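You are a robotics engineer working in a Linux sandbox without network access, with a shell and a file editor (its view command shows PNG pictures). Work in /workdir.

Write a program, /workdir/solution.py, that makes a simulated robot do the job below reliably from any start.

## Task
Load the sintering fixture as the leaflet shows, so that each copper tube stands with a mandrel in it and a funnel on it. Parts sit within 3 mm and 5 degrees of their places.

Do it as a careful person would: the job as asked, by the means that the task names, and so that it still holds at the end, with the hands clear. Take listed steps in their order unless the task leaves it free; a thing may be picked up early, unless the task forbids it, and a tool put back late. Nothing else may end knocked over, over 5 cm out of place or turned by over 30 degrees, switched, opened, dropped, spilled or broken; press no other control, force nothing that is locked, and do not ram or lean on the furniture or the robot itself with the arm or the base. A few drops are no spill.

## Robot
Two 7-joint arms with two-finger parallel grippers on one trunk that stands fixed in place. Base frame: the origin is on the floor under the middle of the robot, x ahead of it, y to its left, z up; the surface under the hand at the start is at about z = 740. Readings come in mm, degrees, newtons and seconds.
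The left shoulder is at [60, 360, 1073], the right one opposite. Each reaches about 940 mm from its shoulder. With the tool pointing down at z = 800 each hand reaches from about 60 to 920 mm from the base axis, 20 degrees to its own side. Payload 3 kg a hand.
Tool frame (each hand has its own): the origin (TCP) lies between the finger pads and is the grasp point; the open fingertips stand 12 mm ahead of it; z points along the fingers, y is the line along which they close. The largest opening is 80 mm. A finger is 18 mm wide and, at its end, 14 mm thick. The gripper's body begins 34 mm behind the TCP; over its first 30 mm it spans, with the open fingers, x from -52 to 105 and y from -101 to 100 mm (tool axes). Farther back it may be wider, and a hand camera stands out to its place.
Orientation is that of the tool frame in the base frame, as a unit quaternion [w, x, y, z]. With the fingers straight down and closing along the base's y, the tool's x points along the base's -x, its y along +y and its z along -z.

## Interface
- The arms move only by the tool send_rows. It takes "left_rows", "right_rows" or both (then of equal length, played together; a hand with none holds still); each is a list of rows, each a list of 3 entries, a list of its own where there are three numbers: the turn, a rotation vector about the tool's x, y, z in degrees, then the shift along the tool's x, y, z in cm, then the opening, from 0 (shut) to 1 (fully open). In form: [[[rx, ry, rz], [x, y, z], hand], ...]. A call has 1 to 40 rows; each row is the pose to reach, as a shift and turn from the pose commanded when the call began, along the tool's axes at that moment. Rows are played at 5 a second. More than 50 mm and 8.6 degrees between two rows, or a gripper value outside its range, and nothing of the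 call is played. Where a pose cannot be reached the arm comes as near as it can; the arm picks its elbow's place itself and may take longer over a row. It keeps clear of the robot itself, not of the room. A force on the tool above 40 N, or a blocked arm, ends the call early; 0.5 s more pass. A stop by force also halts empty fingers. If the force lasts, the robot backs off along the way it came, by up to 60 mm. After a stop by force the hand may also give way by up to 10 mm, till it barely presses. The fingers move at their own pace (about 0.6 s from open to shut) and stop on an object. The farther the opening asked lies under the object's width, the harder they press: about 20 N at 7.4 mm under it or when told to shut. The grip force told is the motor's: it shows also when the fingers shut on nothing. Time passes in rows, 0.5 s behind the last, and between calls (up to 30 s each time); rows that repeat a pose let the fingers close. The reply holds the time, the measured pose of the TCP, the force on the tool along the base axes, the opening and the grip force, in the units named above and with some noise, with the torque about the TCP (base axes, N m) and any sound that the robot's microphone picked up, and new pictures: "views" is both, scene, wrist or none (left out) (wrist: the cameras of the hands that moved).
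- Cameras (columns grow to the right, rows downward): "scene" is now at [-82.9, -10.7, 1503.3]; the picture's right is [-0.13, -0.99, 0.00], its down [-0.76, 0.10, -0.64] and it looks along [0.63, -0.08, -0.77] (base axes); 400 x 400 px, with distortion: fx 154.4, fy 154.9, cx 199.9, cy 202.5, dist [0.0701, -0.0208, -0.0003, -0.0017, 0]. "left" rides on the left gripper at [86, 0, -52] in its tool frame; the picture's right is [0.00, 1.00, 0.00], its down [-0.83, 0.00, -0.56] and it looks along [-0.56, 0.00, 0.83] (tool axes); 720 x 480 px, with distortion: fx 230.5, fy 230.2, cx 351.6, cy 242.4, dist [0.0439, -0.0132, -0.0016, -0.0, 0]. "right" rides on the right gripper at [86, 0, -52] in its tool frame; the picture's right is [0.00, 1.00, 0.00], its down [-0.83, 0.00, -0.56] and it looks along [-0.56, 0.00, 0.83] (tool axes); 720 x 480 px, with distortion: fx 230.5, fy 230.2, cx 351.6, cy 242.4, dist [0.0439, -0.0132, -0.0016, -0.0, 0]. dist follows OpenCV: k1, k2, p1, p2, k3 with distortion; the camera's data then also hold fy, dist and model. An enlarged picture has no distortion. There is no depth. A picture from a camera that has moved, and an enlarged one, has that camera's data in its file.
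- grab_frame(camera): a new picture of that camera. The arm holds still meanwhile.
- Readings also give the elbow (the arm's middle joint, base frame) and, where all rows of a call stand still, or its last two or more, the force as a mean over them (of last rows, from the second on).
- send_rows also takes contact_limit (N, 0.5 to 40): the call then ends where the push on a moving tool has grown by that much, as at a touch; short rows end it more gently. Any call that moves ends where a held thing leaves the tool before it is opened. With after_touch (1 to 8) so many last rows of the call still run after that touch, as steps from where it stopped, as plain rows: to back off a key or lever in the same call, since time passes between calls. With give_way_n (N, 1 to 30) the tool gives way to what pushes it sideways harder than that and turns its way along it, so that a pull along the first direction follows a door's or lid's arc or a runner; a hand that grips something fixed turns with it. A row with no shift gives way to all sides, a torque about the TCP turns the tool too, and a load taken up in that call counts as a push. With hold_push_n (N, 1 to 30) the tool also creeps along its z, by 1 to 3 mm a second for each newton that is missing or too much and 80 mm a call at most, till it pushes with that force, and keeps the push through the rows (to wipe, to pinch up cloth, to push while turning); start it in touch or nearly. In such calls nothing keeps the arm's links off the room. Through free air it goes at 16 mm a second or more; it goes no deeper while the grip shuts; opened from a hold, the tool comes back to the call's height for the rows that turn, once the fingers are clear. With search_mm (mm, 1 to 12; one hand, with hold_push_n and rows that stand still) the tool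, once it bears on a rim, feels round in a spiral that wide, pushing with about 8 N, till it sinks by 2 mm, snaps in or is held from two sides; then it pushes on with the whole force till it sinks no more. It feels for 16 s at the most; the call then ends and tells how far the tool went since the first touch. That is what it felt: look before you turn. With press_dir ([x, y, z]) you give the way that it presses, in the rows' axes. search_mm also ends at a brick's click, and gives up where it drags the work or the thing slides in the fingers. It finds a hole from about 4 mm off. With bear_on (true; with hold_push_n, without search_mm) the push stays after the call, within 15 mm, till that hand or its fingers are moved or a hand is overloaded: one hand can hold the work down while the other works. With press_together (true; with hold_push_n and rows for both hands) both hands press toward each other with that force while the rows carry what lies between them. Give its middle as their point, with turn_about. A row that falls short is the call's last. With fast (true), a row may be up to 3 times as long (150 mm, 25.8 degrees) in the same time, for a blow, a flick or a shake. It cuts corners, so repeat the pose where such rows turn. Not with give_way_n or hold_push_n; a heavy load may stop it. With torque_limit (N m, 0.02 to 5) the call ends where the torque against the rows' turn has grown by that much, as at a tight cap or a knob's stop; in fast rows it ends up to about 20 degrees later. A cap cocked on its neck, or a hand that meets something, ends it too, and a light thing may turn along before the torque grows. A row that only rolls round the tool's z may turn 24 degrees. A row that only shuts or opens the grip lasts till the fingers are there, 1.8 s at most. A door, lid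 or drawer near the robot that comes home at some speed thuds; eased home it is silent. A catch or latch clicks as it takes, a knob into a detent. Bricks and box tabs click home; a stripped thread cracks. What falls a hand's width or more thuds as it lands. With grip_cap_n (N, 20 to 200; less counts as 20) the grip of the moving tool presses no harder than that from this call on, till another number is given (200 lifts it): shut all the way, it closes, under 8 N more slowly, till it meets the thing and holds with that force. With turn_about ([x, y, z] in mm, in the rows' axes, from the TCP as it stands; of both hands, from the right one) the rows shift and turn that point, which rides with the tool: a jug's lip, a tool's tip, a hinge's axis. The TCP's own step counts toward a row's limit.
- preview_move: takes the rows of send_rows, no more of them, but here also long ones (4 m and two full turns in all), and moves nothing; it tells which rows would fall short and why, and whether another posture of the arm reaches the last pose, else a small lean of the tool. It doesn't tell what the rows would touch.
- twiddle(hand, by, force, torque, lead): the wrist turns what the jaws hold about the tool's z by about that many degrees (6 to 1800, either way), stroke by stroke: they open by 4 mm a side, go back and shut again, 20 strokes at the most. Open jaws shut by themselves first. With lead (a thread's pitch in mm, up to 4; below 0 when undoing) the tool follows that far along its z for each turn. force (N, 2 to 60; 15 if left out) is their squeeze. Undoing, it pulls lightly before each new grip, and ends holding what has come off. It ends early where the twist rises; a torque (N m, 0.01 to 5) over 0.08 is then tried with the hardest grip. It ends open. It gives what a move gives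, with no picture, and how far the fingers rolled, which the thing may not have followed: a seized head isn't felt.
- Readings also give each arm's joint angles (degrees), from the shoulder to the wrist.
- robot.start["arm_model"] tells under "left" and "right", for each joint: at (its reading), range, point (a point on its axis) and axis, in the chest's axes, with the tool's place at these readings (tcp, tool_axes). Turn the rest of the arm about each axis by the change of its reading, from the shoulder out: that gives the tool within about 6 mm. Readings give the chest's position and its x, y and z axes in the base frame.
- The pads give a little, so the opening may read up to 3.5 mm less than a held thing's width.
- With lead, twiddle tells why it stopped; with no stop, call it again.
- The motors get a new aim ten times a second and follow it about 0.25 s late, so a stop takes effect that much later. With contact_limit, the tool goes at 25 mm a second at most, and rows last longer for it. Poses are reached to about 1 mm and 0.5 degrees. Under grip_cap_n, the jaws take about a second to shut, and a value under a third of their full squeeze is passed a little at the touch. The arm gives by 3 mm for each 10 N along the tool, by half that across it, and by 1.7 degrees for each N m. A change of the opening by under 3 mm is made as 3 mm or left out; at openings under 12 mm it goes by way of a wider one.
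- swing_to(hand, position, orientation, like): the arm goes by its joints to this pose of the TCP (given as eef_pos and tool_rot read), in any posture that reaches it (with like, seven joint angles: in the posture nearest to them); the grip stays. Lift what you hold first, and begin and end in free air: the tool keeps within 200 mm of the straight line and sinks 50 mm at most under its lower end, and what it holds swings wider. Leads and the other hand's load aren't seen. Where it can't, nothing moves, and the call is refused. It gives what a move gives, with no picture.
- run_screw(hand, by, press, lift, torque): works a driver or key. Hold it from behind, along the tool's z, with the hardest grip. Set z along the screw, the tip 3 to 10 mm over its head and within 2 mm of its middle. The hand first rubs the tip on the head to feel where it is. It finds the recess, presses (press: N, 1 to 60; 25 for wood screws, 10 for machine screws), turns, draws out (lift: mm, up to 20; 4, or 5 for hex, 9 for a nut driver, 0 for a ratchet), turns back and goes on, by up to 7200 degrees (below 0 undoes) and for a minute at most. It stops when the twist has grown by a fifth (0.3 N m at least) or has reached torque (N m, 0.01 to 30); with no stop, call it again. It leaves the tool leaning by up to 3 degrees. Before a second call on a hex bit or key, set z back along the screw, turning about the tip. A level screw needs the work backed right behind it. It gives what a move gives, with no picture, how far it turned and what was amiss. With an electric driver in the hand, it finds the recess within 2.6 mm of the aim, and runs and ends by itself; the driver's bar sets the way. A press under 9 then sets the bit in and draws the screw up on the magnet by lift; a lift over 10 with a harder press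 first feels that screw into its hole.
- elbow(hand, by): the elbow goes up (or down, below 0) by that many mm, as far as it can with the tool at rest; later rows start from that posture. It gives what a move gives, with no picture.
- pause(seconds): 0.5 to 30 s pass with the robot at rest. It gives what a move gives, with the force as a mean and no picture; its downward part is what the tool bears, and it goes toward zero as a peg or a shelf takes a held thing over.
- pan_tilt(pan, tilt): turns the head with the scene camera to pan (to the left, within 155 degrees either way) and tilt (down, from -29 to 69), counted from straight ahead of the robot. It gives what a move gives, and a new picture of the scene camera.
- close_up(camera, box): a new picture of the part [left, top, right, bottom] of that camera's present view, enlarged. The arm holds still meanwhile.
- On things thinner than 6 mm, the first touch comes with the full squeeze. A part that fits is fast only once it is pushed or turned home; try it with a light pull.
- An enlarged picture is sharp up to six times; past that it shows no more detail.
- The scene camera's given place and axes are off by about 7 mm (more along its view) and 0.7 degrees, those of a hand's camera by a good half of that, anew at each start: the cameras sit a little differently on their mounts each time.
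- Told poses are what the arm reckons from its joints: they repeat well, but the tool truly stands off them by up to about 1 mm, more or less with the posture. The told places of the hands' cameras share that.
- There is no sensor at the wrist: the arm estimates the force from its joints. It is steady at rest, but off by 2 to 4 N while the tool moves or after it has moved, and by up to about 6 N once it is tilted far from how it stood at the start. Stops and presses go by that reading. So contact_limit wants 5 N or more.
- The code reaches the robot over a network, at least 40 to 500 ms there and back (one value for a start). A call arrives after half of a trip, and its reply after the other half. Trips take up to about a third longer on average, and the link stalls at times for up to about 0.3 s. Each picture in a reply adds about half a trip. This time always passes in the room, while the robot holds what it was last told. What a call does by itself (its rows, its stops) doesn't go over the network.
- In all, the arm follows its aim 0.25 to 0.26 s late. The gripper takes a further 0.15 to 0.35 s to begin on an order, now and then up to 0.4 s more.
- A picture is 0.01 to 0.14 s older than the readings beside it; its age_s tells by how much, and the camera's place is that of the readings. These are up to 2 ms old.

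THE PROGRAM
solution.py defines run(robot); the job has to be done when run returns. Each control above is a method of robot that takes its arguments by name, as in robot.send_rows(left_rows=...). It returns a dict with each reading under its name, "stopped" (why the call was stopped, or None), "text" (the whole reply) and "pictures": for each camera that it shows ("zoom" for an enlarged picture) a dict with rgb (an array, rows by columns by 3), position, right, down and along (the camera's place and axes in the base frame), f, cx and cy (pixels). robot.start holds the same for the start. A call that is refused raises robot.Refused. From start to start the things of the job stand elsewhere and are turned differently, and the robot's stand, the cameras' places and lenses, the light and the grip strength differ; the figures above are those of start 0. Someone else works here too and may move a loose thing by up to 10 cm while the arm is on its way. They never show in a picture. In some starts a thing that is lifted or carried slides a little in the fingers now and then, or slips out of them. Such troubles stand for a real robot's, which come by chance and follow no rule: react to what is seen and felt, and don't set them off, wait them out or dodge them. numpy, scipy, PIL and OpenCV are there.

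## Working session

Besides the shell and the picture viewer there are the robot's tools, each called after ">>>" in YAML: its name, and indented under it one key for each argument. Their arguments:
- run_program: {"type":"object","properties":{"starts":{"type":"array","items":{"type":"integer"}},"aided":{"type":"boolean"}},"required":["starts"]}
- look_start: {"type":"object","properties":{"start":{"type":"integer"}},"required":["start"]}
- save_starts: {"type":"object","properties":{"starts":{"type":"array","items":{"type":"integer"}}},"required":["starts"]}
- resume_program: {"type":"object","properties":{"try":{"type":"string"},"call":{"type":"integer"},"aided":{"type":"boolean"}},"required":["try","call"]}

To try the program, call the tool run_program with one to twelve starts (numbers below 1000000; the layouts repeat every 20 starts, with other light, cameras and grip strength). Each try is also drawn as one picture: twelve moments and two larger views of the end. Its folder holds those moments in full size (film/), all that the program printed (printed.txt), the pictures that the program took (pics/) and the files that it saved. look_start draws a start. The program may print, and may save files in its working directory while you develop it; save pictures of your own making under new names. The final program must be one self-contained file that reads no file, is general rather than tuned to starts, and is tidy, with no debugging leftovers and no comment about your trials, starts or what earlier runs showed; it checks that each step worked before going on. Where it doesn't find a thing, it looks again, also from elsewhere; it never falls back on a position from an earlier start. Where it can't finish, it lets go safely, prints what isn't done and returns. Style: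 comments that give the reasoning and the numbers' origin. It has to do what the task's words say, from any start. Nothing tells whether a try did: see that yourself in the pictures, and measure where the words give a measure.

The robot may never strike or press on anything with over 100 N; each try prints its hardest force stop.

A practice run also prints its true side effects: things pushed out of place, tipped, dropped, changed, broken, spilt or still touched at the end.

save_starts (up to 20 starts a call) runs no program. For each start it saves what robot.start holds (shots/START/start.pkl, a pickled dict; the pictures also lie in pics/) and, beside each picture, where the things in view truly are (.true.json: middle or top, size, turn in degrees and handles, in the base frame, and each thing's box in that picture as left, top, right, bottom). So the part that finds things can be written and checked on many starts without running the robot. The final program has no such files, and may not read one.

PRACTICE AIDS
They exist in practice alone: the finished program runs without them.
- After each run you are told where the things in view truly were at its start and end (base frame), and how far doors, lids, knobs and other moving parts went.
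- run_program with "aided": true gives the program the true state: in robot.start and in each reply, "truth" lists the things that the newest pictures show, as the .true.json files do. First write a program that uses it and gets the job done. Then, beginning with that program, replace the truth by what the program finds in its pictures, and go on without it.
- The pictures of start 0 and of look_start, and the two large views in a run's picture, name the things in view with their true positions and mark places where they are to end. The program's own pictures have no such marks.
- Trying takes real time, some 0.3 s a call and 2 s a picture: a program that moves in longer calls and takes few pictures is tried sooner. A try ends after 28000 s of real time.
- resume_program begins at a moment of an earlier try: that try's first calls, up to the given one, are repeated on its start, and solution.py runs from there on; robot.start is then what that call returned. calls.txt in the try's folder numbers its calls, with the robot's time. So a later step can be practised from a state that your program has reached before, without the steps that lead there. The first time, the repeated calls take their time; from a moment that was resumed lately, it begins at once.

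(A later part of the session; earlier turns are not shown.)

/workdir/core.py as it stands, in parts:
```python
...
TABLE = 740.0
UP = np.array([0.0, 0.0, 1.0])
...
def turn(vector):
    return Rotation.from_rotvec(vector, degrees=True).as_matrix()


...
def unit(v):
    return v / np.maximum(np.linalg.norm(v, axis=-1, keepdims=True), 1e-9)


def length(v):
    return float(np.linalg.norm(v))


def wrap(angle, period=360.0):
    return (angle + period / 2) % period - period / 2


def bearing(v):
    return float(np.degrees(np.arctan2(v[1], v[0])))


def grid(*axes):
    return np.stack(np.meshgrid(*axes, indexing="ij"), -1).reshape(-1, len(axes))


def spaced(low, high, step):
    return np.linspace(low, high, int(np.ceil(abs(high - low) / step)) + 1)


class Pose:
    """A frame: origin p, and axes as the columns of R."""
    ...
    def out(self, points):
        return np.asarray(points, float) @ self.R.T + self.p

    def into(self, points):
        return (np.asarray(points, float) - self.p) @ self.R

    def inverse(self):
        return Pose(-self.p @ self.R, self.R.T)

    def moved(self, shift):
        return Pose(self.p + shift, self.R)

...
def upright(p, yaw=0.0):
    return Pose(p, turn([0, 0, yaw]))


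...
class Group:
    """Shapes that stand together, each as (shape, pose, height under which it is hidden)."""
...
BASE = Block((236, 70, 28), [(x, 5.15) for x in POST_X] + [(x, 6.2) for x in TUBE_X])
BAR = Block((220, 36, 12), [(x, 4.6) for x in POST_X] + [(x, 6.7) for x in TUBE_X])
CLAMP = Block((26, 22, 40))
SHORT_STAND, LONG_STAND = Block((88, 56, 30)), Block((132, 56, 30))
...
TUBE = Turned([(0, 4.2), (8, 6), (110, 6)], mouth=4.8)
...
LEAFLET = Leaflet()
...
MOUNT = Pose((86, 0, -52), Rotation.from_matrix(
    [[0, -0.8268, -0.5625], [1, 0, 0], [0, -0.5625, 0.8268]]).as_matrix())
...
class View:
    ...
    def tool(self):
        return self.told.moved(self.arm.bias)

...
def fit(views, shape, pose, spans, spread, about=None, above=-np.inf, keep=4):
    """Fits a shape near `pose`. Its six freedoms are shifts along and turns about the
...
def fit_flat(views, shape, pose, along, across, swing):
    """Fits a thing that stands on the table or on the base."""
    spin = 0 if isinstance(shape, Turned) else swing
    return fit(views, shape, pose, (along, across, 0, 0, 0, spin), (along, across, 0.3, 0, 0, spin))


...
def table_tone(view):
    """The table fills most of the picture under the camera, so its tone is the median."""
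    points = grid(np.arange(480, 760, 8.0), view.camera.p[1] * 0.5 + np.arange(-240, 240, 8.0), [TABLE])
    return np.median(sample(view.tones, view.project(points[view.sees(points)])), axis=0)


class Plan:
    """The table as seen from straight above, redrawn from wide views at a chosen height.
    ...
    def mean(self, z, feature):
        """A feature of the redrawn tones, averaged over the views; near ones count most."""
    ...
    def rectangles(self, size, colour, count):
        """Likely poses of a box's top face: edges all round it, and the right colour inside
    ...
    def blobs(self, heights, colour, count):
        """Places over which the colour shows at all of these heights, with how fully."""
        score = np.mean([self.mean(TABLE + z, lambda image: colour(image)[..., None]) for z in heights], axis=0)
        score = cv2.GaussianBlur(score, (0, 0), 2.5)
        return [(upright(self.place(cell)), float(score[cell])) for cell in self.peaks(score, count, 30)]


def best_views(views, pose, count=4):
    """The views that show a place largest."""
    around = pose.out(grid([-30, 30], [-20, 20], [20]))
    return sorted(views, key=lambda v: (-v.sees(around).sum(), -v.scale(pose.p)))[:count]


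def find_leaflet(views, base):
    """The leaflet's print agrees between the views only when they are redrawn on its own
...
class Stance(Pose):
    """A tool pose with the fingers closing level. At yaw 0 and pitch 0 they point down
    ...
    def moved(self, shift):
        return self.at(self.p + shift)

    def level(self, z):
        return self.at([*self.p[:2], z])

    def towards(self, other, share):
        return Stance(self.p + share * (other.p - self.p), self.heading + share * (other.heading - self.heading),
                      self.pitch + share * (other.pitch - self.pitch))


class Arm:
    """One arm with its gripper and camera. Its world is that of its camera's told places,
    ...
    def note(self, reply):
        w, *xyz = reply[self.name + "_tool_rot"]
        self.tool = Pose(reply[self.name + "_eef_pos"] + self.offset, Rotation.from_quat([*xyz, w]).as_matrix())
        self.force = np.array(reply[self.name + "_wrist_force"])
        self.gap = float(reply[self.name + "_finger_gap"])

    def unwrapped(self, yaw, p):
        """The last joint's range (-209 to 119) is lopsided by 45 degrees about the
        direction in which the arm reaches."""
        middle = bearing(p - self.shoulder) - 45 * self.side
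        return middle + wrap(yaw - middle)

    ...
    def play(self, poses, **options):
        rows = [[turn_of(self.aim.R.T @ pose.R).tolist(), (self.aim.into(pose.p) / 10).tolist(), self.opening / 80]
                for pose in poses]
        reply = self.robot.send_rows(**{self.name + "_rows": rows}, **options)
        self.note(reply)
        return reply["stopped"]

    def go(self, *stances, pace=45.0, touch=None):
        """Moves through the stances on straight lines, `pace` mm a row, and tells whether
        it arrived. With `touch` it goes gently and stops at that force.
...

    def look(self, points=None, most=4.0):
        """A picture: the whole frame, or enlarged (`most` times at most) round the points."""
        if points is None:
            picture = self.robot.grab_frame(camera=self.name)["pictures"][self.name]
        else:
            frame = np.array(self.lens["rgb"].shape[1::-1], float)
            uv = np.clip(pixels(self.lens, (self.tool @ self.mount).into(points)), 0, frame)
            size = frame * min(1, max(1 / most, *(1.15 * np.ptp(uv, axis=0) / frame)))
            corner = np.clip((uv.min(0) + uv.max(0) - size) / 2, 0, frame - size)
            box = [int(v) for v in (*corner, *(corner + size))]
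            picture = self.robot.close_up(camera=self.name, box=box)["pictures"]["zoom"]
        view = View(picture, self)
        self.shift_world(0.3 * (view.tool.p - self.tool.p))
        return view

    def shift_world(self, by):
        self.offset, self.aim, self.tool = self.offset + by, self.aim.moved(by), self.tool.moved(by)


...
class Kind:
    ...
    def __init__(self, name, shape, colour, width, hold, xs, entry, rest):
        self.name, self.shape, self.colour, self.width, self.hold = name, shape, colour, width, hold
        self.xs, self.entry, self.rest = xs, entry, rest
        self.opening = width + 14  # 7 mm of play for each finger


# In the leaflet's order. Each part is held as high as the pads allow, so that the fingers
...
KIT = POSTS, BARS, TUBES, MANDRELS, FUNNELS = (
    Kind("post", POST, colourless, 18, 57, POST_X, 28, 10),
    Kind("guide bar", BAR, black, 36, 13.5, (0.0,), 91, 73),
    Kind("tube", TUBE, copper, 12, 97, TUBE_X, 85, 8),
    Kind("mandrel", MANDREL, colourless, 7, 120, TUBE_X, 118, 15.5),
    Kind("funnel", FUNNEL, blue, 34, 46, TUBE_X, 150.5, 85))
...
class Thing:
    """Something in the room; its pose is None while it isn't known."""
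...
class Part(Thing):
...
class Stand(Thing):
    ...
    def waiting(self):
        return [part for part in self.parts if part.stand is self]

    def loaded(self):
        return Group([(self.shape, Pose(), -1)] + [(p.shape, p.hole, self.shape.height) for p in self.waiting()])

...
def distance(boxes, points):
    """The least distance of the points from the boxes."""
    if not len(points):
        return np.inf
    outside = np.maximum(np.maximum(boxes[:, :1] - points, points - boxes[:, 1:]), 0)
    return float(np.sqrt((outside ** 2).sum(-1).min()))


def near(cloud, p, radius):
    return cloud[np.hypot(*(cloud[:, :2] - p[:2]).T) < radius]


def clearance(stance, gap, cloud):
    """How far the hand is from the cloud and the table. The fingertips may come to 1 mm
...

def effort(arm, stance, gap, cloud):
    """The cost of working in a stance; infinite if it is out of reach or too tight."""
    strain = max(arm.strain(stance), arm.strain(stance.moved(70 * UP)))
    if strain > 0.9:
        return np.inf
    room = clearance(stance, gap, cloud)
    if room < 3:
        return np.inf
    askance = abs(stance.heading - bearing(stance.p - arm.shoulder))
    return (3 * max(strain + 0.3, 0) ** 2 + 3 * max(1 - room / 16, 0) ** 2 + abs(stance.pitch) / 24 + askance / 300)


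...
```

View /workdir/v.png

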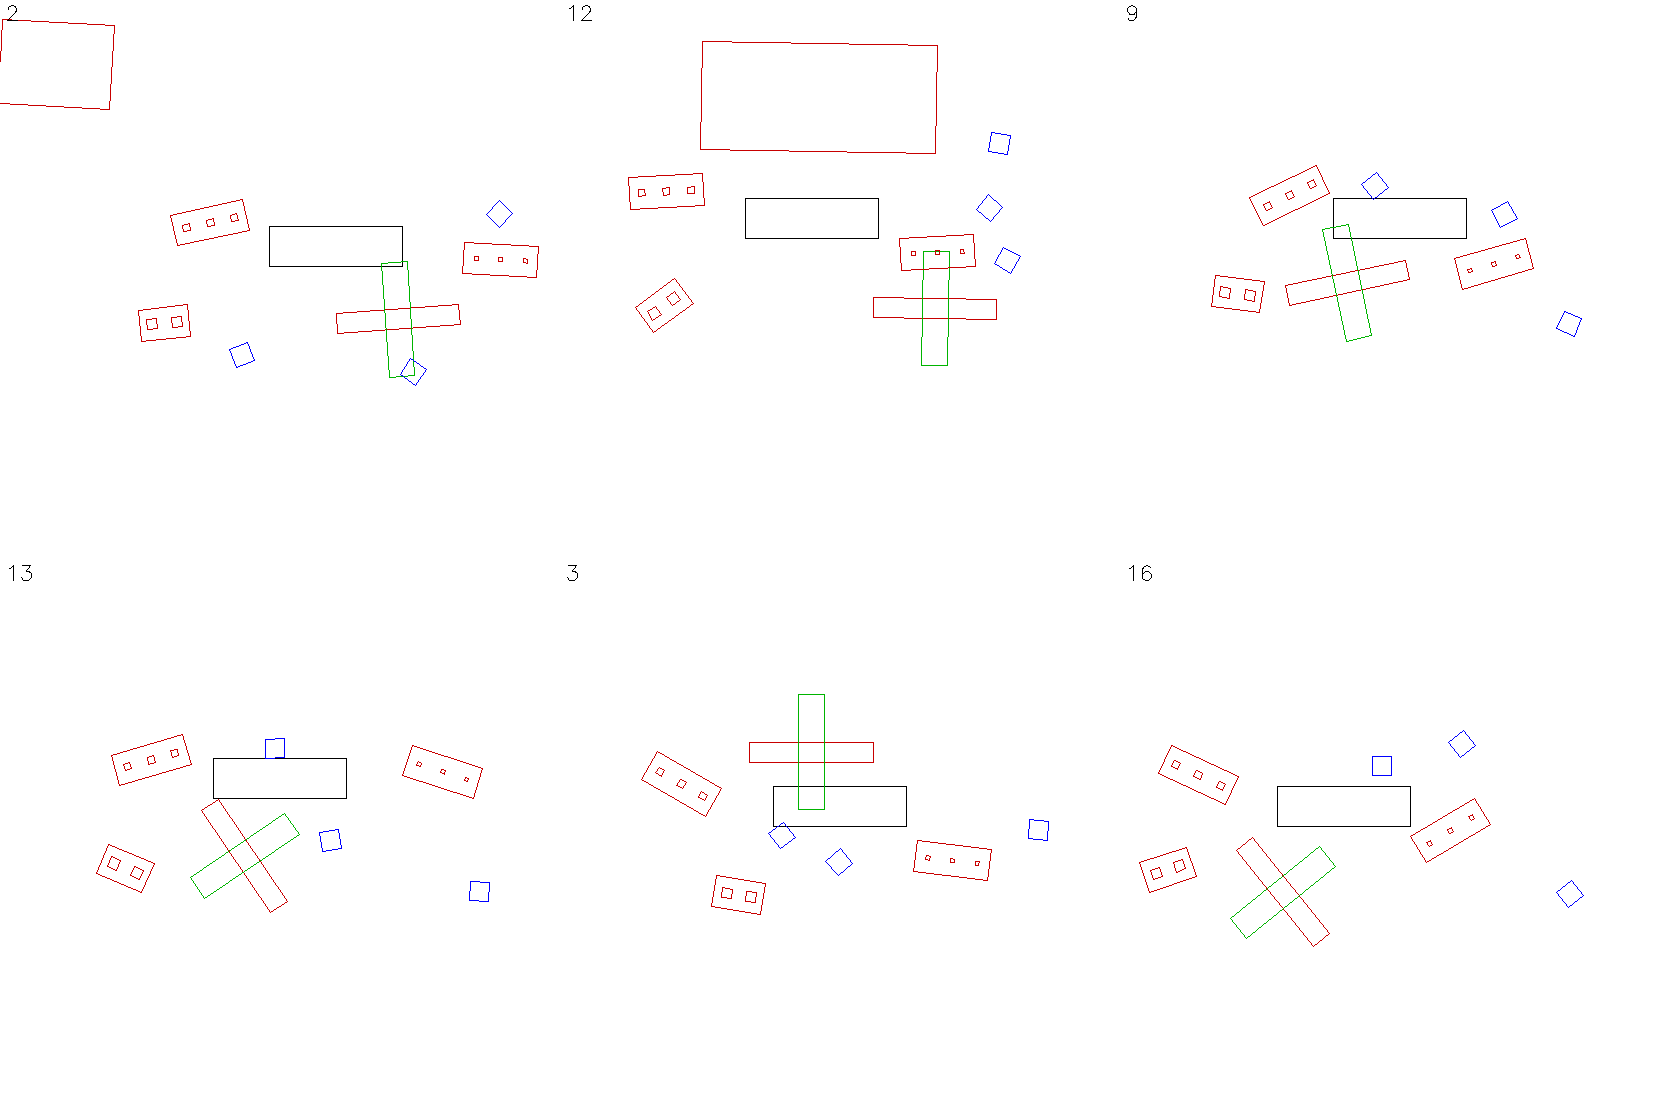

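```bash
cd /workdir && python - <<'EOF'
s=open('src/e_plan.py').read()
a=s.index("def effort(")
s=s[:a]+'''def effort(arm, stance, gap, cloud, rise):
    """The cost of working in a stance, and `rise` above it; infinite if it is out of
    reach or too tight."""
    strain = max(arm.strain(stance), arm.strain(stance.moved(rise * UP)))
    if strain > 0.9:
        return np.inf
    room = clearance(stance, gap, cloud)
    if room < 3:
        return np.inf
    askance = abs(stance.heading - bearing(stance.p - arm.shoulder))
    return 3 * max(strain + 0.3, 0) ** 2 + 3 * max(1 - room / 16, 0) ** 2 + abs(stance.pitch) / 24 + askance / 300


def course(shape, pose):
    """Which way a thing points on the table; None for a round one that stands."""
    if isinstance(shape, Turned):
        return bearing(pose.R[:, 2]) if pose.tilt > 20 and pose.tilt < 160 else None
    return pose.yaw


def squared(grip):
    """A part's pose in the tool once the pads have centred it and squared it up."""
    axis = unit(grip.R[:, 2] * [1, 0, 1])
    return Pose(grip.p * [1, 0, 1], np.column_stack([np.cross([0, 1, 0], axis), [0, 1, 0], axis]))


class Way:
    """A way to pick a part up, and what it costs."""

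    def __init__(self, cost=np.inf, arm=None, part=None, stance=None, opening=0.0):
        self.cost, self.arm, self.part, self.stance, self.opening = cost, arm, part, stance, opening

    def __lt__(self, other):
        return self.cost < other.cost


def grips(arm, part, pitch):
    """Ways that close the fingers across the part. Beside a tall neighbour the bar may be
    taken off its middle, or with wide fingers from 16 mm aside: closing slides it over."""
    pointing = course(part.shape, part.pose)
    headings = np.arange(0, 360, 15) if pointing is None else pointing + np.array([0, 180])
    shifts = grid([0, -18, 18, -32, 32], [0, -16, 16]) if part.kind is BARS else [(0, 0)]
    # Leaning dips a corner of the 18 mm wide fingertip.
    lowest = TABLE + 1.4 + 12 * np.cos(np.radians(pitch)) + 9 * abs(np.sin(np.radians(pitch)))
    for (along, aside), heading in itertools.product(shifts, headings):
        point = part.pose.out([along, aside, part.kind.hold])
        point[2] = max(point[2], lowest)
        yield Way((along / 22) ** 2 + abs(aside) / 12, arm, part, Stance(point, arm.unwrapped(heading, point), pitch),
                  part.kind.opening + 1.8 * abs(aside))


def placing_stance(part, grip, goal, heading):
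    """The stance near that heading which brings the part, held so, upright to the goal."""
    axis = grip.R[:, 2]
    stance = Stance(goal.p, heading, np.degrees(np.arctan2(-axis[0], -axis[2])))
    if part.kind is BARS:
        stance = Stance(goal.p, heading + wrap(goal.yaw - (stance @ grip).yaw, 180), stance.pitch)
    return stance.moved(-stance.R @ grip.p)


def best_placing(arm, part, grip, goal, cloud, heading):
    """The cheapest way to set the part down, coming from that heading: (cost, stance)."""
    headings = goal.yaw + np.arange(0, 360, 180 if part.kind is BARS else 15)
    stances = [placing_stance(part, grip, goal, arm.unwrapped(h, goal.p)) for h in headings]
    cloud = near(cloud, goal.p, 300)
    return min(((effort(arm, s, part.kind.opening, cloud, part.kind.rise) + abs(s.heading - heading) / 400, s)
                for s in stances), key=lambda option: option[0])


def best_way(arms, part, goal, cloud):
    """The cheapest way to bring a part to a goal in one grip."""
    best, around = Way(), near(cloud, part.pose.p, 330)
    for pitch, arm in itertools.product((0, 12, -12, 24, -24, 36, -36, 48), arms):
        if abs(pitch) / 24 > best.cost:
            continue
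        ways = list(grips(arm, part, pitch))
        for way in ways:
            way.cost += effort(arm, way.stance, way.opening, around, part.kind.rise)
        for way in sorted(ways)[:1 if course(part.shape, part.pose) is None else 3]:
            if way < best:
                grip = squared(way.stance.inverse() @ part.pose)
                way.cost += best_placing(arm, part, grip, goal, cloud, way.stance.heading)[0]
                best = min(best, way)
    return best
'''
s=s.replace('''        self.opening = width + 14  # 7 mm of play for each finger
''','''        self.opening = width + 14  # 7 mm of play for each finger
        self.rise = max(shape.height + 15, 60)  # the lift that takes it over its like
''')
open('src/e_plan.py','w').write(s)
s=open('src/d_arm.py').read()
s=s.replace('''        self.note(reply)
        return reply["stopped"]
''','''        self.note(reply)
        if reply["stopped"] and "contact" not in str(options): log("STOP", self.name, self.tool.p, reply["stopped"][:150])  #DEV
        self.said = reply["text"]  #DEV
        return reply["stopped"]
''')
s=s.replace('''    def look(self, points=None, most=4.0):''','''    def holds(self):
        """The pads give, so the gap may read up to 3.5 mm under the part's width."""
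        return self.part is not None and -3.6 < self.gap - self.part.kind.width < 2

    def look(self, points=None, most=4.0):''')
open('src/d_arm.py','w').write(s)
EOF
cat > src/f_job.py <<'EOF'

# ------------------------------------------------------------------ the job

class GiveUp(Exception):
    """The job can't go on."""


class Slipped(Exception):
    """The part has left the fingers."""


class Job:
    TOUCH = 7.0  # over the 2 to 4 N by which a moving arm misjudges its force
    HOVER = 22.0  # from the held part's underside to the fixture, for the last look

    def __init__(self, robot):
        self.arms = [Arm(robot, "left"), Arm(robot, "right")]
        self.base, self.leaflet = Thing(BASE), Thing(LEAFLET)
        self.stands = [Stand(LONG_STAND, TUBES, (-44, 0, 44), 6), Stand(LONG_STAND, MANDRELS, (-44, 0, 44), 6),
                       Stand(SHORT_STAND, POSTS, (-22, 22), 12)]
        self.parts = [part for stand in self.stands for part in stand.parts]
        self.parts += [Part(BARS)] + [Part(FUNNELS) for _ in FUNNELS.xs]

    # ---- what is where

    def cloud(self, without=None):
        """Surface points of everything known. Cartons line the table's far edge, 280 mm
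        behind the base or more; they count as a wall."""
        things = [self.base, self.leaflet, *self.stands, *self.parts]
        clouds = [t.pose.out(t.shape.skin) for t in things if t.pose and t is not without]
        clouds += [self.base.pose.out(CLAMP.skin + [x, 0, 0]) for x in (-128, 128)]
        clouds.append(grid([self.base.pose.p[0] + 280], spaced(-600, 600, 15), TABLE + spaced(0, 120, 15)))
        return np.vstack(clouds)

    def seat_pose(self, kind, x, base=None):
        return (base or self.base.pose) @ Pose((x, 0, kind.rest))

    def fixture(self):
        """The base with what is seated on it, each part from where it comes out of the last."""
        hidden_under = {POSTS: 28, BARS: 0, TUBES: 85, MANDRELS: 118, FUNNELS: 0}
        return Group([(BASE, Pose(), -1)] + [(p.shape, Pose((p.seat, 0, p.kind.rest)), hidden_under[p.kind])
                                             for p in self.parts if p.seat is not None])

    # ---- moving

    def park(self, arm):
        place = Stance([340, 500 * arm.side, 1090], 0)
        if length(arm.stance.p - place.p) > 5:
            arm.go(arm.stance.level(max(arm.stance.p[2], 1040)), place)

    def use(self, arm):
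        for other in self.arms:
            if other is not arm:
                self.park(other)

    def room(self, arm, stances, cloud):
        """The least clearance of the hand and its load along a path."""
        least = np.inf
        for start, end in zip(stances, stances[1:]):
            for share in spaced(0, 1, 1 / (1 + length(end.p - start.p) / 20 + abs(end.heading - start.heading) / 10)):
                stance = start.towards(end, share)
                close = near(cloud, stance.p, 260)
                least = min(least, clearance(stance, max(arm.gap, arm.opening), close))
                if arm.part:
                    skin = arm.part.shape.skin
                    least = min(least, distance(np.array([[skin.min(0), skin.max(0)]]), (stance @ arm.part.grip).into(close)))
        return least

    def travel(self, arm, goal):
        """Up, across and down; as low as leaves 20 mm all round, so that a fall is short."""
        start, cloud, paths = arm.stance, self.cloud(arm.part), []
        lowest = max(start.p[2], goal.p[2])
        for z, detour in grid(np.arange(lowest, max(lowest + 1, 1110), 12), [0, 130]):
            path = [start.level(z), start.towards(goal, 0.5).level(z).moved([-detour, 0, 0]), goal.level(z)]
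            if not detour or z > lowest + 70:
                paths.append((self.room(arm, path, cloud[cloud[:, 2] > z - 200]), path))
                if paths[-1][0] > 20:
                    break
        path = max(paths, key=lambda option: option[0])[1]
        return self.move(arm, *path, goal, pace=35 if arm.part else 45)

    def move(self, arm, *stances, **how):
        arrived = arm.go(*stances, **how)
        if arm.part and not arm.holds():
            raise Slipped
        return arrived

    # ---- finding things

    def find_base(self):
        """Finds the base in a wide view of each hand, and calibrates both cameras on it."""
        for x, y, z in ((470, 230, 1090), (400, 190, 1110), (500, 280, 1060)):
            for arm in self.arms:
                arm.go(arm.stance.level(max(z, arm.stance.p[2])), Stance([x, y * arm.side - 25, z], 0))
            views = [arm.look() for arm in self.arms]
            for view in views:
                view.arm.table_tone = table_tone(view)
            guesses = [pose for view in views for pose in Plan([view]).rectangles(BASE.size, black, 5)]
            fits = [[fit_flat([view], BASE, pose, 15, 15, 4) for view in views] for pose in guesses]
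            found = max(max(fits, key=lambda pair: sum(f.support for f in pair)), key=lambda f: f.support)
            log("base", found.pose.p, found.support, sorted(round(sum(f.support for f in p), 2) for p in fits)[::-1][:5])  #DEV
            if found.support < 0.5:
                continue
            poses = [self.calibrate(arm, found.pose, views) for arm in self.arms]
            if all(poses):
                # Each arm is off by a mm or so in its own way; both are brought to one base.
                middle = np.mean([pose.p for pose in poses], axis=0)
                self.base.pose = upright([*middle[:2], TABLE], 90 + np.mean([wrap(pose.yaw - 90, 180) for pose in poses]))
                for arm, pose in zip(self.arms, poses):
                    arm.bias = self.base.pose.p - pose.p
                    arm.shift_world(arm.bias)
                    log("cal", arm.name, (MOUNT.inverse() @ arm.mount).p, arm.bias, self.base.pose.p, self.base.pose.yaw)  #DEV
                return views
        raise GiveUp("the fixture's base wasn't found")

    def calibrate(self, arm, base, wide):
        """Views the base under six turns of the tool, from above all parts and well short
        of the leaflet. Some wide views are added to `wide` on the way."""
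        corners = base.out(grid([-130, 130], [-45, 45], [0, 30]))
        self.use(arm)
        reach = (base.p - arm.shoulder) * [1, 1, 0]
        point = base.p - unit(reach) * max(100, length(reach) - 640)
        views = []
        for yaw, pitch, z in ((15, 0, 1070), (0, 20, 960), (55, 0, 960), (0, -22, 960), (-75, 0, 960), (-20, 0, 1030)):
            arm.go(Stance([*point[:2], z], bearing(reach) + yaw * arm.side, pitch))
            views.append(arm.look(corners))
            if yaw not in (0, 15):
                wide.append(arm.look())
        arm.go(Stance([480, 330 * arm.side - 25, 1090], 0))
        wide.append(arm.look())
        return calibrate(arm, views, base)

    def overview(self, turn_no):
        """Fresh wide views of the whole table, from other places each turn."""
        views = []
        for arm in self.arms:
            self.use(arm)
            for x, y, yaw in ((430, 30, -15), (540, 200, 25), (440, 400, -20)):
                place = Stance([x + 40 * (turn_no % 3 - 1), y * arm.side - 30, 1060], (yaw + 20 * (turn_no % 2)) * arm.side)
                self.travel(arm, place)
                views.append(arm.look())
        return views

    def find(self, thing, views):
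        """Looks in wide views for a stand, the bar or a funnel, where nothing else is known."""
        plan, shape = Plan(views), thing.shape
        if isinstance(thing, Stand):
            shape, axes = thing.loaded(), np.vstack([p.hole.out(grid([0], [0], [40, 50, 60])) for p in thing.waiting()])
            guesses = [upright(pose.p, pose.yaw + flip) for pose in plan.rectangles(thing.shape.size, steel, 5) for flip in (0, 180)]
        elif thing.kind is BARS:
            guesses, axes = plan.rectangles(BAR.size, black, 4), grid(spaced(-104, 104, 8), [-12, 12], [12])
        else:
            guesses, axes = [pose for pose, score in plan.blobs((12, 24, 36, 48), blue, 6) if score > 0.6], grid([0], [0], [10, 25, 40])
        taken, best = self.cloud(), (0.0, None)
        for guess in guesses:
            if not len(near(taken, guess.p, 9)):
                chosen = best_views(views, guess)
                found = fit_flat(chosen, shape, guess, 8, 8, 5)
                tint = np.mean([view.share(thing.kind.colour, found.pose.out(axes)) for view in chosen])
                best = max(best, (found.support + 0.4 * tint, found.pose), key=lambda option: option[0])
        log("find", thing.kind.name, best[0], best[1] and best[1].p)  #DEV
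        return best[1] if best[0] > 0.6 else None

    def survey(self, views=None):
        """Finds whatever isn't known, looking again from elsewhere if need be."""
        for turn_no in range(4):
            missing = [s for s in self.stands if not s.pose and s.waiting()]
            missing += [p for p in self.parts if not p.pose and not p.stand]
            if not missing and self.leaflet.pose:
                return
            views = views or self.overview(turn_no)
            if not self.leaflet.pose:
                found = find_leaflet(views, self.base.pose)
                log("leaflet", found.pose.p, found.pose.yaw, found.support)  #DEV
                self.leaflet.pose = found.pose if found.support > 0.3 else None
            for thing in missing:
                if isinstance(thing, Stand):
                    thing.put(self.find(thing, views))
                elif not thing.stand:
                    thing.pose = self.find(thing, views)
            views = None

    # ---- picking

    def sight(self, arm, part):
        """Measures a waiting part from above it; forgets its place if it isn't there."""
        if part.stand:
            stand = part.stand
            view = arm.look(np.vstack([t.pose.out(t.shape.skin) for t in (stand, *stand.waiting())]))
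            found = fit_flat([view], stand.loaded(), stand.pose, 60, 15, 6)
            stand.put(found.pose if found.support > 0.35 else None)
        else:
            view = arm.look(part.pose.out(part.shape.skin), most=2.5)
            found = fit_flat([view], part.shape, part.pose, 110 if part.kind is BARS else 15, 15, 6)
            part.pose = found.pose if found.support > 0.35 else None
        log("  sight", found.pose.p, found.support, tag=(view, found))  #DEV
        return part.pose is not None

    def steady(self, arm, part):
        """Measures the part between the open fingers. In its hole it may lean a little."""
        view = arm.look(part.pose.out(part.shape.skin))
        lean, spin = (1.0, 0) if part.stand else (0, 2 if part.kind is BARS else 0)
        found = fit([view], part.shape, part.pose, (5, 5, 0, 0, 0, spin), (3, 3, 0.3, lean, lean, spin),
                    above=TABLE + LONG_STAND.height if part.stand else -np.inf)
        log("  steady", found.pose.p - part.pose.p, found.pose.tilt, found.support, tag=(view, found))  #DEV
        if found.support > 0.35:
            part.pose = found.pose
        return found.support > 0.35

    def pick(self, way):
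        """Takes hold of the part and draws it up; tells whether it has it."""
        arm, part, planned = way.arm, way.part, way.part.pose

        def stance():
            """The planned stance, carried along with what the looks have found since."""
            pointing = course(part.shape, planned)
            swing = 0 if pointing is None else wrap(course(part.shape, part.pose) - pointing)
            return Stance(part.pose.out(planned.into(way.stance.p)), way.stance.heading + swing, way.stance.pitch)

        log("pick", part.kind.name, arm.name, way.cost, way.stance.p, way.stance.heading, way.stance.pitch)  #DEV
        self.use(arm)
        arm.opening = way.opening
        above = planned.out(part.shape.skin)[:, 2].max() + 45
        self.travel(arm, way.stance.level(above))
        if not self.sight(arm, part) or length(stance().p - way.stance.p) > 6:
            return False
        arm.go(stance().level(above - 25))
        if not arm.go(stance(), touch=self.TOUCH) or not self.steady(arm, part):
            arm.go(arm.stance.level(above))
            return False
        if length(stance().p - arm.tool.p) > 1.5:
            arm.go(stance(), touch=self.TOUCH)
        arm.grip(0)
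        arm.part, part.grip = part, squared(arm.tool.inverse() @ part.pose)
        log("  grip", arm.gap, part.grip.p, arm.force)  #DEV
        if not arm.holds():
            self.release(arm, way.opening)
            arm.go(arm.stance.level(above))
            return False
        part.stand = part.seat = None
        self.move(arm, arm.stance.moved(45 * UP), pace=12)
        return True

    def release(self, arm, opening):
        arm.part = None
        arm.grip(opening)

    def in_hand(self, arm, also=()):
        """Measures how the part sits in the fingers, and returns the view. It can slide
        along the pads and swing about their axis; that is believed if it fits clearly better."""
        part = arm.part
        view = arm.look(np.vstack([(arm.tool @ part.grip).out(part.shape.skin), *also]))
        expected = view.tool @ part.grip
        firm = fit([view], part.shape, expected, (0,) * 6, (0.7, 0.4, 0.7, 0.3, 0.5, 0.3), view.tool)
        slid = fit([view], part.shape, expected, (3, 0, 15, 0, 12, 0), (2, 0.4, 8, 0.3, 6, 0.3), view.tool)
        found = slid if slid.support > firm.support + 0.05 else firm
        log("  hand", "SLID" if found is slid else "", (view.tool.inverse() @ firm.pose).p - part.grip.p, firm.support, (view.tool.inverse() @ slid.pose).p - part.grip.p, slid.support, tag=(view, found))  #DEV
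        part.grip = view.tool.inverse() @ found.pose
        return view

    # ---- placing

    def sight_seat(self, view, kind, x):
        """The seat as this arm sees it from here. A mandrel or a funnel has to meet the
        top of its tube, which has a mm of play."""
        found = fit([view], self.fixture(), self.base.pose, (3, 3, 0, 0, 0, 0), (1, 1, 0.3, 0, 0, 0.15))
        base = found.pose if found.support > 0.3 else self.base.pose
        seat = self.seat_pose(kind, x, base)
        log("  seat", base.p - self.base.pose.p, found.support, tag=(view, found))  #DEV
        if kind in (MANDRELS, FUNNELS):
            tube = self.seat_pose(TUBES, x, base)
            found = fit([view], TUBE, tube, (0,) * 6, (0.2, 0.2, 0.2, 0.5, 0.5, 0), above=TABLE + TUBES.entry)
            log("  tube top", found.pose.out(TUBE.height * UP) - tube.out(TUBE.height * UP), found.support, tag=(view, found))  #DEV
            if found.support > 0.4:
                seat = seat.moved(0.7 * (found.pose.out(TUBE.height * UP) - tube.out(TUBE.height * UP)) * [1, 1, 0])
        return seat

    def put(self, arm, goal, x=None):
        """Sets the held part down: in its seat at `x`, or else on the table."""
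        part, kind = arm.part, arm.part.kind
        drop = 0 if x is None else kind.entry - kind.rest
        self.in_hand(arm)
        for attempt in range(4):
            cost, stance = best_placing(arm, part, part.grip, goal, self.cloud(part), arm.stance.heading)
            hover, aim = stance.moved((drop + self.HOVER) * UP), goal
            log(" put", x, cost, stance.heading, stance.pitch)  #DEV
            # The bar hides the fixture from the camera, so that is looked at from beside it.
            self.travel(arm, hover.moved([-65, 0, 0]) if kind is BARS and x is not None else hover)
            view = self.in_hand(arm, goal.out(grid([-55, 55], [-35, 35], [drop])))
            if x is not None:
                aim = self.sight_seat(view, kind, x)
            stance = placing_stance(part, part.grip, aim, stance.heading)
            self.move(arm, stance.moved((drop + self.HOVER) * UP), stance.moved((drop + 8) * UP))
            for _ in range(2):
                self.move(arm, stance.moved(-3 * UP), touch=self.TOUCH + attempt)
                short = (arm.tool @ part.grip).p[2] - aim.p[2]
                log("  down", short, (arm.tool @ part.grip).p - aim.p, arm.force)  #DEV
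                if short < 2:
                    break
            if short < 2:
                part.pose, part.seat = aim, x
                self.release(arm, kind.opening)
                arm.go(arm.stance.level(aim.p[2] + part.shape.height + 40), pace=20)
                return
            self.move(arm, arm.stance.level(hover.p[2]), pace=20)
        raise GiveUp(f"a {kind.name} wouldn't go into its place")

    def check(self, arm, part):
        """Looks whether a part that was just let go is where it should be."""
        view = arm.look(part.pose.out(part.shape.skin), most=3)
        hidden = {POSTS: 28, TUBES: 85, MANDRELS: 118}.get(part.kind, 0) if part.seat is not None else 0
        found = fit([view], part.shape, part.pose, (2, 2, 8, 0, 0, 0), (0.8, 0.8, 4, 0.7, 0.7, 0.5), above=TABLE + hidden - 1)
        log("  check", found.pose.p - part.pose.p, found.pose.tilt, found.support, tag=(view, found))  #DEV

    # ---- the steps

    def free_spot(self, part):
        """An empty place on the table before the base, handy for both arms."""
        cloud = self.cloud(part)[::3, :2]
        spots = [upright([*xy, TABLE], self.base.pose.yaw) for xy in grid(np.arange(370, 640, 20), np.arange(-420, 380, 20))]
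        outline = grid([-100, -50, 0, 50, 100], [0], [0]) if part.kind is BARS else np.zeros((1, 3))

        def merit(spot):
            space = np.linalg.norm(spot.out(outline)[:, None, :2] - cloud, axis=-1).min()
            return min(space, 115) - 0.08 * length(spot.p - [470, 0.4 * part.pose.p[1], TABLE])

        return max(spots, key=merit)

    def carry(self, way, goal, x=None):
        part = way.part
        try:
            if self.pick(way):
                self.put(way.arm, goal, x)
                self.check(way.arm, part)
                return True
        except Slipped:
            log("SLIPPED", way.arm.tool.p, way.arm.gap, way.arm.said)  #DEV
            way.arm.look()  #DEV
            self.release(way.arm, part.kind.opening)
            way.arm.go(way.arm.stance.moved(40 * UP))
            part.pose = None
            if part.kind not in (BARS, FUNNELS): self.overview(0); raise GiveUp("slip")  #DEV
        return False

    def clear_the_way(self):
        """The bar or a funnel may stand so near the base that the hand couldn't get at it
        once the fixture has grown. Such a part is moved to a free spot first."""
        for part in self.parts:
            if part.kind in (BARS, FUNNELS):
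                for _ in range(3):
                    self.survey()
                    if not part.pose:
                        break
                    grown = [self.seat_pose(kind, x).out(kind.shape.skin) for kind in KIT[:KIT.index(part.kind)] for x in kind.xs]
                    later = best_way(self.arms, part, self.seat_pose(part.kind, 0), np.vstack([self.cloud(part), *grown]))
                    if later.cost < 3 or length(part.pose.p - self.base.pose.p) > 230:
                        break
                    spot = self.free_spot(part)
                    now = best_way(self.arms, part, spot, self.cloud(part))
                    log("early", part.kind.name, later.cost, now.cost, spot.p)  #DEV
                    if now.cost + 1 > later.cost or self.carry(now, spot):
                        break

    def install(self, kind):
        """Fills the seats of one kind, the most awkward seat first, each with the handiest part."""
        for _ in range(len(kind.xs) + 7):
            self.survey()
            empty = [x for x in kind.xs if not any(p.kind is kind and p.seat == x for p in self.parts)]
            loose = [p for p in self.parts if p.kind is kind and p.pose and p.seat is None]
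            if not empty:
                return
            if not loose:
                break
            ways = {x: min(best_way(self.arms, p, self.seat_pose(kind, x), self.cloud(p)) for p in loose) for x in empty}
            x = max(ways, key=lambda x: ways[x].cost if ways[x].part else -1)
            if ways[x].part:
                self.carry(ways[x], self.seat_pose(kind, x), x)
            elif kind in (BARS, FUNNELS):
                spot = self.free_spot(loose[0])
                way = min(best_way(self.arms, p, spot, self.cloud(p)) for p in loose)
                if way.part:
                    self.carry(way, spot)
        raise GiveUp(f"not every {kind.name} could be found and seated")

    def work(self):
        self.survey(self.find_base())
        self.clear_the_way()
        for kind in KIT:
            self.install(kind)


def run(robot):
    job = Job(robot)
    try:
        job.work()
        print("The fixture is loaded.")
    except GiveUp as reason:
        print(f"Not finished: {reason}.")
    for arm in job.arms:
        job.park(arm)
EOF
cat > src/z_dev.py <<'EOF'

import pickle, os, traceback  #DEV
_LOG, _TAGS, _N = [], [], [0, 0.0]  #DEV
def log(*a, tag=None):  #DEV
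    def f(x):  #DEV
        if isinstance(x, np.ndarray): return "[" + " ".join(f"{v:.1f}" for v in x) + "]"  #DEV
        return f"{x:.2f}" if isinstance(x, (float, np.floating)) else str(x)  #DEV
    _LOG.append(f"{_N[0]:3d} {_N[1]:5.0f} " + " ".join(f(x) for x in a))  #DEV
    if tag: _TAGS.append(dict(line=_LOG[-1], n=tag[0].lens.get("n"), arm=tag[0].arm.name, gap=tag[0].gap, mount=(tag[0].arm.mount.p, tag[0].arm.mount.R), bias=tag[0].arm.bias, tone=tag[0].arm.table_tone, pose=(tag[1].pose.p, tag[1].pose.R), uv=np.vstack([t.uv for t in tag[1].traces])))  #DEV
class _Rec:  #DEV
    def __init__(s, r): s.r, s.start, s.Refused, s.calls = r, r.start, r.Refused, []  #DEV
    def __getattr__(s, name):  #DEV
        def call(**k):  #DEV
            rep = getattr(s.r, name)(**k); _N[0] += 1; _N[1] = rep.get("clock", _N[1])  #DEV
            for p in (rep.get("pictures") or {}).values(): p["n"] = _N[0]  #DEV
            s.calls.append((name, k, {**rep, "pictures": {c: {a: b for a, b in p.items() if a != "rgb"} for c, p in (rep.get("pictures") or {}).items()}}))  #DEV
            return rep  #DEV
        return call  #DEV
_run = run  #DEV
def run(robot):  #DEV
    rec = _Rec(robot)  #DEV
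    try: _run(rec)  #DEV
    except Exception: print(traceback.format_exc()[-900:])  #DEV
    open("log.txt", "w").write("\n".join(_LOG) + "\n"); pickle.dump((rec.start, rec.calls, _TAGS), open("rec.pkl", "wb"))  #DEV
EOF
cat > build.sh <<'EOF'
#!/bin/sh
cd /workdir; cat src/[a-z]_*.py > core.py
if [ "$1" = final ]; then grep -v '#DEV$' core.py | sed -e :a -e '/^\n*$/{$d;N;ba' -e '}' > solution.py; else cp core.py solution.py; fi
python -c "import ast;ast.parse(open('/workdir/solution.py').read())"
EOF
sh build.sh; python -m pyflakes solution.py 2>&1 | head
```

```text
python3.13: No module named pyflakes
```

>>> run_program:
  starts: [0]

```text
start 0: the program ran to its end; ended at 243 s after 146 calls; force stops 0; side effects: none; picture: runs/010_start0/film.png
truly, at the start (base frame, mm): ceramic post middle [459.0, 247.0, 792.0], turned -61.0 degrees; ceramic post middle [481.0, 209.0, 792.0], turned -61.0 degrees; guide bar middle [446.0, 21.0, 746.0], turned -93.0 degrees; swaged tube middle [581.0, 294.0, 801.0], turned -90.0 degrees; swaged tube middle [582.0, 250.0, 801.0], turned -90.0 degrees; swaged tube middle [582.0, 206.0, 801.0], turned -90.0 degrees; steel mandrel middle [487.0, -218.0, 813.0], turned -83.0 degrees; steel mandrel middle [493.0, -261.0, 813.0], turned -83.0 degrees; steel mandrel middle [498.0, -305.0, 813.0], turned -83.0 degrees; powder funnel middle [385.0, -179.0, 765.0], turned 0.0 degrees; powder funnel middle [551.0, -445.0, 765.0], turned 131.0 degrees; powder funnel middle [383.0, -349.0, 765.0], turned 141.0 degrees; mandrel stand middle [493.0, -261.0, 755.0], turned -83.0 degrees; tube stand middle [582.0, 250.0, 755.0], turned -90.0 degrees; post stand middle [470.0, 228.0, 755.0], turned -61.0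 degrees; sintering leaflet middle [817.0, -32.0, 873.0], turned -108.0 degrees
truly, at the end (base frame, mm): ceramic post middle [610.0, -145.0, 791.0], turned -119.0 degrees; ceramic post middle [610.0, 45.0, 791.0], turned -76.0 degrees; guide bar middle [610.0, -49.0, 819.0], turned -90.0 degrees; swaged tube middle [582.0, 295.0, 801.0], turned -93.0 degrees; swaged tube middle [610.0, -50.0, 803.0], turned -90.0 degrees; swaged tube middle [610.0, -2.0, 803.0], turned -90.0 degrees; steel mandrel middle [487.0, -218.0, 813.0], turned -83.0 degrees; steel mandrel middle [493.0, -261.0, 813.0], turned -83.0 degrees; steel mandrel middle [498.0, -305.0, 813.0], turned -83.0 degrees; powder funnel middle [385.0, -179.0, 765.0], turned 0.0 degrees; powder funnel middle [551.0, -445.0, 765.0], turned 131.0 degrees; powder funnel middle [383.0, -349.0, 765.0], turned 141.0 degrees; mandrel stand middle [493.0, -261.0, 755.0], turned -83.0 degrees
Not finished: slip.
```

```bash
cd /workdir; cat runs/010_start0/log.txt | cut -c1-260
```

```text
  4     3 base [619.0 -50.6 740.0] 0.82 [1.57, 1.57, 1.2, 1.2, 1.14]
 40    49 cal left [-0.4 -5.3 -4.1] [0.6 -1.2 0.4] [611.0 -49.9 740.0] 89.93
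 40    49 cal right [2.8 -0.1 -3.8] [-0.6 1.2 0.2] [611.0 -49.9 740.0] 89.93
 40    49 leaflet [726.4 -5.2 739.9] -106.99 0.56
 40    49 find tube 1.03 [581.9 249.9 740.2]
 40    49 find mandrel 1.06 [492.7 -261.5 740.0]
 40    49 find post 1.01 [470.7 227.9 740.5]
 40    49 find guide bar 1.27 [447.3 22.2 739.6]
 40    49 find funnel 0.95 [384.5 -179.0 740.3]
 40    49 find funnel 0.95 [384.5 -179.0 740.3]
 40    49 find funnel 0.95 [384.5 -179.0 740.3]
 40    49 pick post right 0.36 [460.2 247.2 809.5] 90.00 0.00
 42    84   sight [470.8 228.6 741.4] 0.69
 45    88   steady [0.1 0.1 -0.2] 0.38 0.82
 46    90   grip 17.30 [0.3 -0.0 57.9] [-0.4 -1.6 0.6]
 48    91   hand  [-0.6 -0.6 -0.3] 0.70 [-0.7 -0.6 -0.4] 0.70
 48    91  put -95.00 0.19 29.93 -0.20
 50    96   hand  [0.5 0.0 1.0] 0.64 [0.5 0.0 1.0] 0.64
 50    96   seat [-0.1 0.6 0.4] 0.79
 52   100   down 1.35 [0.4 0.3 1.3] [-0.9 -3.1 -0.4]
 55   103   check [-0.6 -0.4 2.1] 0.13 0.78
 55   103 pick post left 0.07 [481.4 209.4 810.4] -15.00 0.00
 58   111   sight [470.6 228.4 740.6] 0.75
 61   115   steady [0.1 -0.0 -0.1] 0.07 0.72
 62   117   grip 17.90 [-0.1 -0.0 56.9] [-0.7 0.4 -0.3]
 64   118   hand  [0.1 -0.5 -0.1] 0.69 [0.1 -0.5 -0.1] 0.69
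 64   118  put 95.00 0.07 -30.07 0.24
 66   121   hand  [-0.0 -0.0 -0.1] 0.65 [-0.0 -0.0 -0.2] 0.65
 66   121   seat [-0.5 0.2 0.1] 0.74
 68   124   down 14.96 [0.4 0.5 15.0] [-0.3 -1.2 -0.6]
 69   126   down 0.66 [0.5 -0.0 0.7] [-0.8 -0.2 0.9]
 72   129   check [-0.1 0.3 0.8] 0.12 0.82
 72   129 pick guide bar right 0.35 [447.3 22.2 753.4] 86.90 0.00
 75   138   sight [447.4 22.5 740.4] 0.81
 78   141   steady [0.1 1.2 0.4] 0.00 0.77
 80   144   grip 35.80 [0.8 -0.0 15.1] [-0.4 -1.7 0.0]
 82   146   hand  [-0.1 -0.3 -0.2] 0.67 [1.2 -0.2 -1.0] 0.68
 82   146  put 0.00 0.22 90.13 0.18
 84   148   hand SLID [0.0 -0.6 2.9] 0.52 [1.3 -0.1 4.8] 0.71
 84   148   seat [0.2 0.8 0.4] 0.57
 86   152   down 0.70 [-0.0 1.2 0.7] [-1.6 -2.4 4.2]
 89   155   check [-0.3 -0.0 1.2] 0.41 0.71
 89   155 pick tube left 0.97 [581.8 205.9 843.2] -45.00 0.00
 92   166   sight [582.6 250.8 740.5] 0.74
 95   170   steady [1.0 -1.3 -0.3] 0.29 0.88
 96   171   grip 11.50 [-1.3 -0.0 97.5] [0.8 -0.7 2.8]
 98   173   hand  [1.3 -0.0 -0.1] 0.89 [1.3 -0.0 -0.1] 0.89
 98   173  put 48.00 0.82 -45.07 0.30
100   176   hand  [-0.0 -0.1 0.1] 0.76 [-0.1 -0.1 0.2] 0.76
100   176   seat [-0.3 0.5 0.1] 0.46
102   182   down -0.05 [0.7 -0.7 -0.0] [-0.7 2.2 -1.1]
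105   185   check [0.2 -0.1 -0.3] 0.30 0.85
105   185 pick tube left 0.97 [582.6 250.8 843.5] -45.00 0.00
107   188   sight [582.4 250.6 740.3] 0.81
110   192   steady [1.0 -1.0 -0.3] 0.32 0.88
112   195   grip 11.40 [-0.3 -0.0 96.3] [-0.9 -0.3 3.2]
114   196   hand  [1.1 -0.1 -0.3] 0.90 [1.1 -0.1 -0.3] 0.90
114   196  put 0.00 1.08 -45.07 0.29
116   201   hand  [-0.0 -0.0 0.1] 0.75 [-0.1 -0.0 0.2] 0.75
116   201   seat [-0.2 0.7 0.3] 0.46
118   207   down -0.65 [1.0 -1.0 -0.7] [0.2 0.1 0.4]
121   210   check [0.3 -0.1 0.2] 0.29 0.88
121   210 pick tube left 0.96 [582.4 294.6 843.3] -0.00 0.00
123   213   sight [582.3 250.5 740.3] 0.83
126   216   steady [1.7 0.0 -0.4] 0.31 0.87
128   219   grip 12.00 [-2.1 0.0 96.1] [-0.2 -0.1 0.7]
129   221 STOP left [582.6 294.0 887.7] stopped in row 5 (left hand): the held thing left the tool; the commanded pose is now the measured one
129   221 SLIPPED [582.6 294.0 887.7] 0.00 clock: 220.6
left_eef_pos: [582.1, 293.4, 886.9]
left_tool_rot: [-0.002, -0.002, 1.0, -0.001]
left_wrist_force: [-1.0, 1.6, 2.5]
left_ft_torque: [-0.11, -0.18, -0.04]
left_finger_gap: 0.0
left_finger_force: 15.5
left_joint angles: [3.5, 13.1, 3.7, 132.1, -1.2, 35.0, 8.3]
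left_elbow: [210.8, 345.4, 1361.9]
right_eef_pos: [341.0, -502.2, 1087.4]
right_tool_rot: [0.002, -0.004, 1.0, 0.002]
right_wrist_force: [-1.2, -0.6, 0.0]
right_ft_torque: [-0.01, -0.35, 0.03]
right_finger_gap: 49.8
right_finger_force: 0.0
right_joint angles: [-19.9, -44.4, -6.3, 155.4, -4.4, 68.8, -23.3]
right_elbow: [-96.1, -313.1, 1355.8]
left joints allow a turn about the tool's z of: [250.0, -120.0]
chest position: [0.2, -0.1, 1073.0]
chest axes: [[1.0, 0.0, 0.0], [0.0, 1.0, 0.0], [0.0, 0.0, 1.0]]
head pan, tilt: [-7.5, 50.4]
stopped in row 5 (left hand): the held thing left the tool; the commanded pose is now the measured one
```

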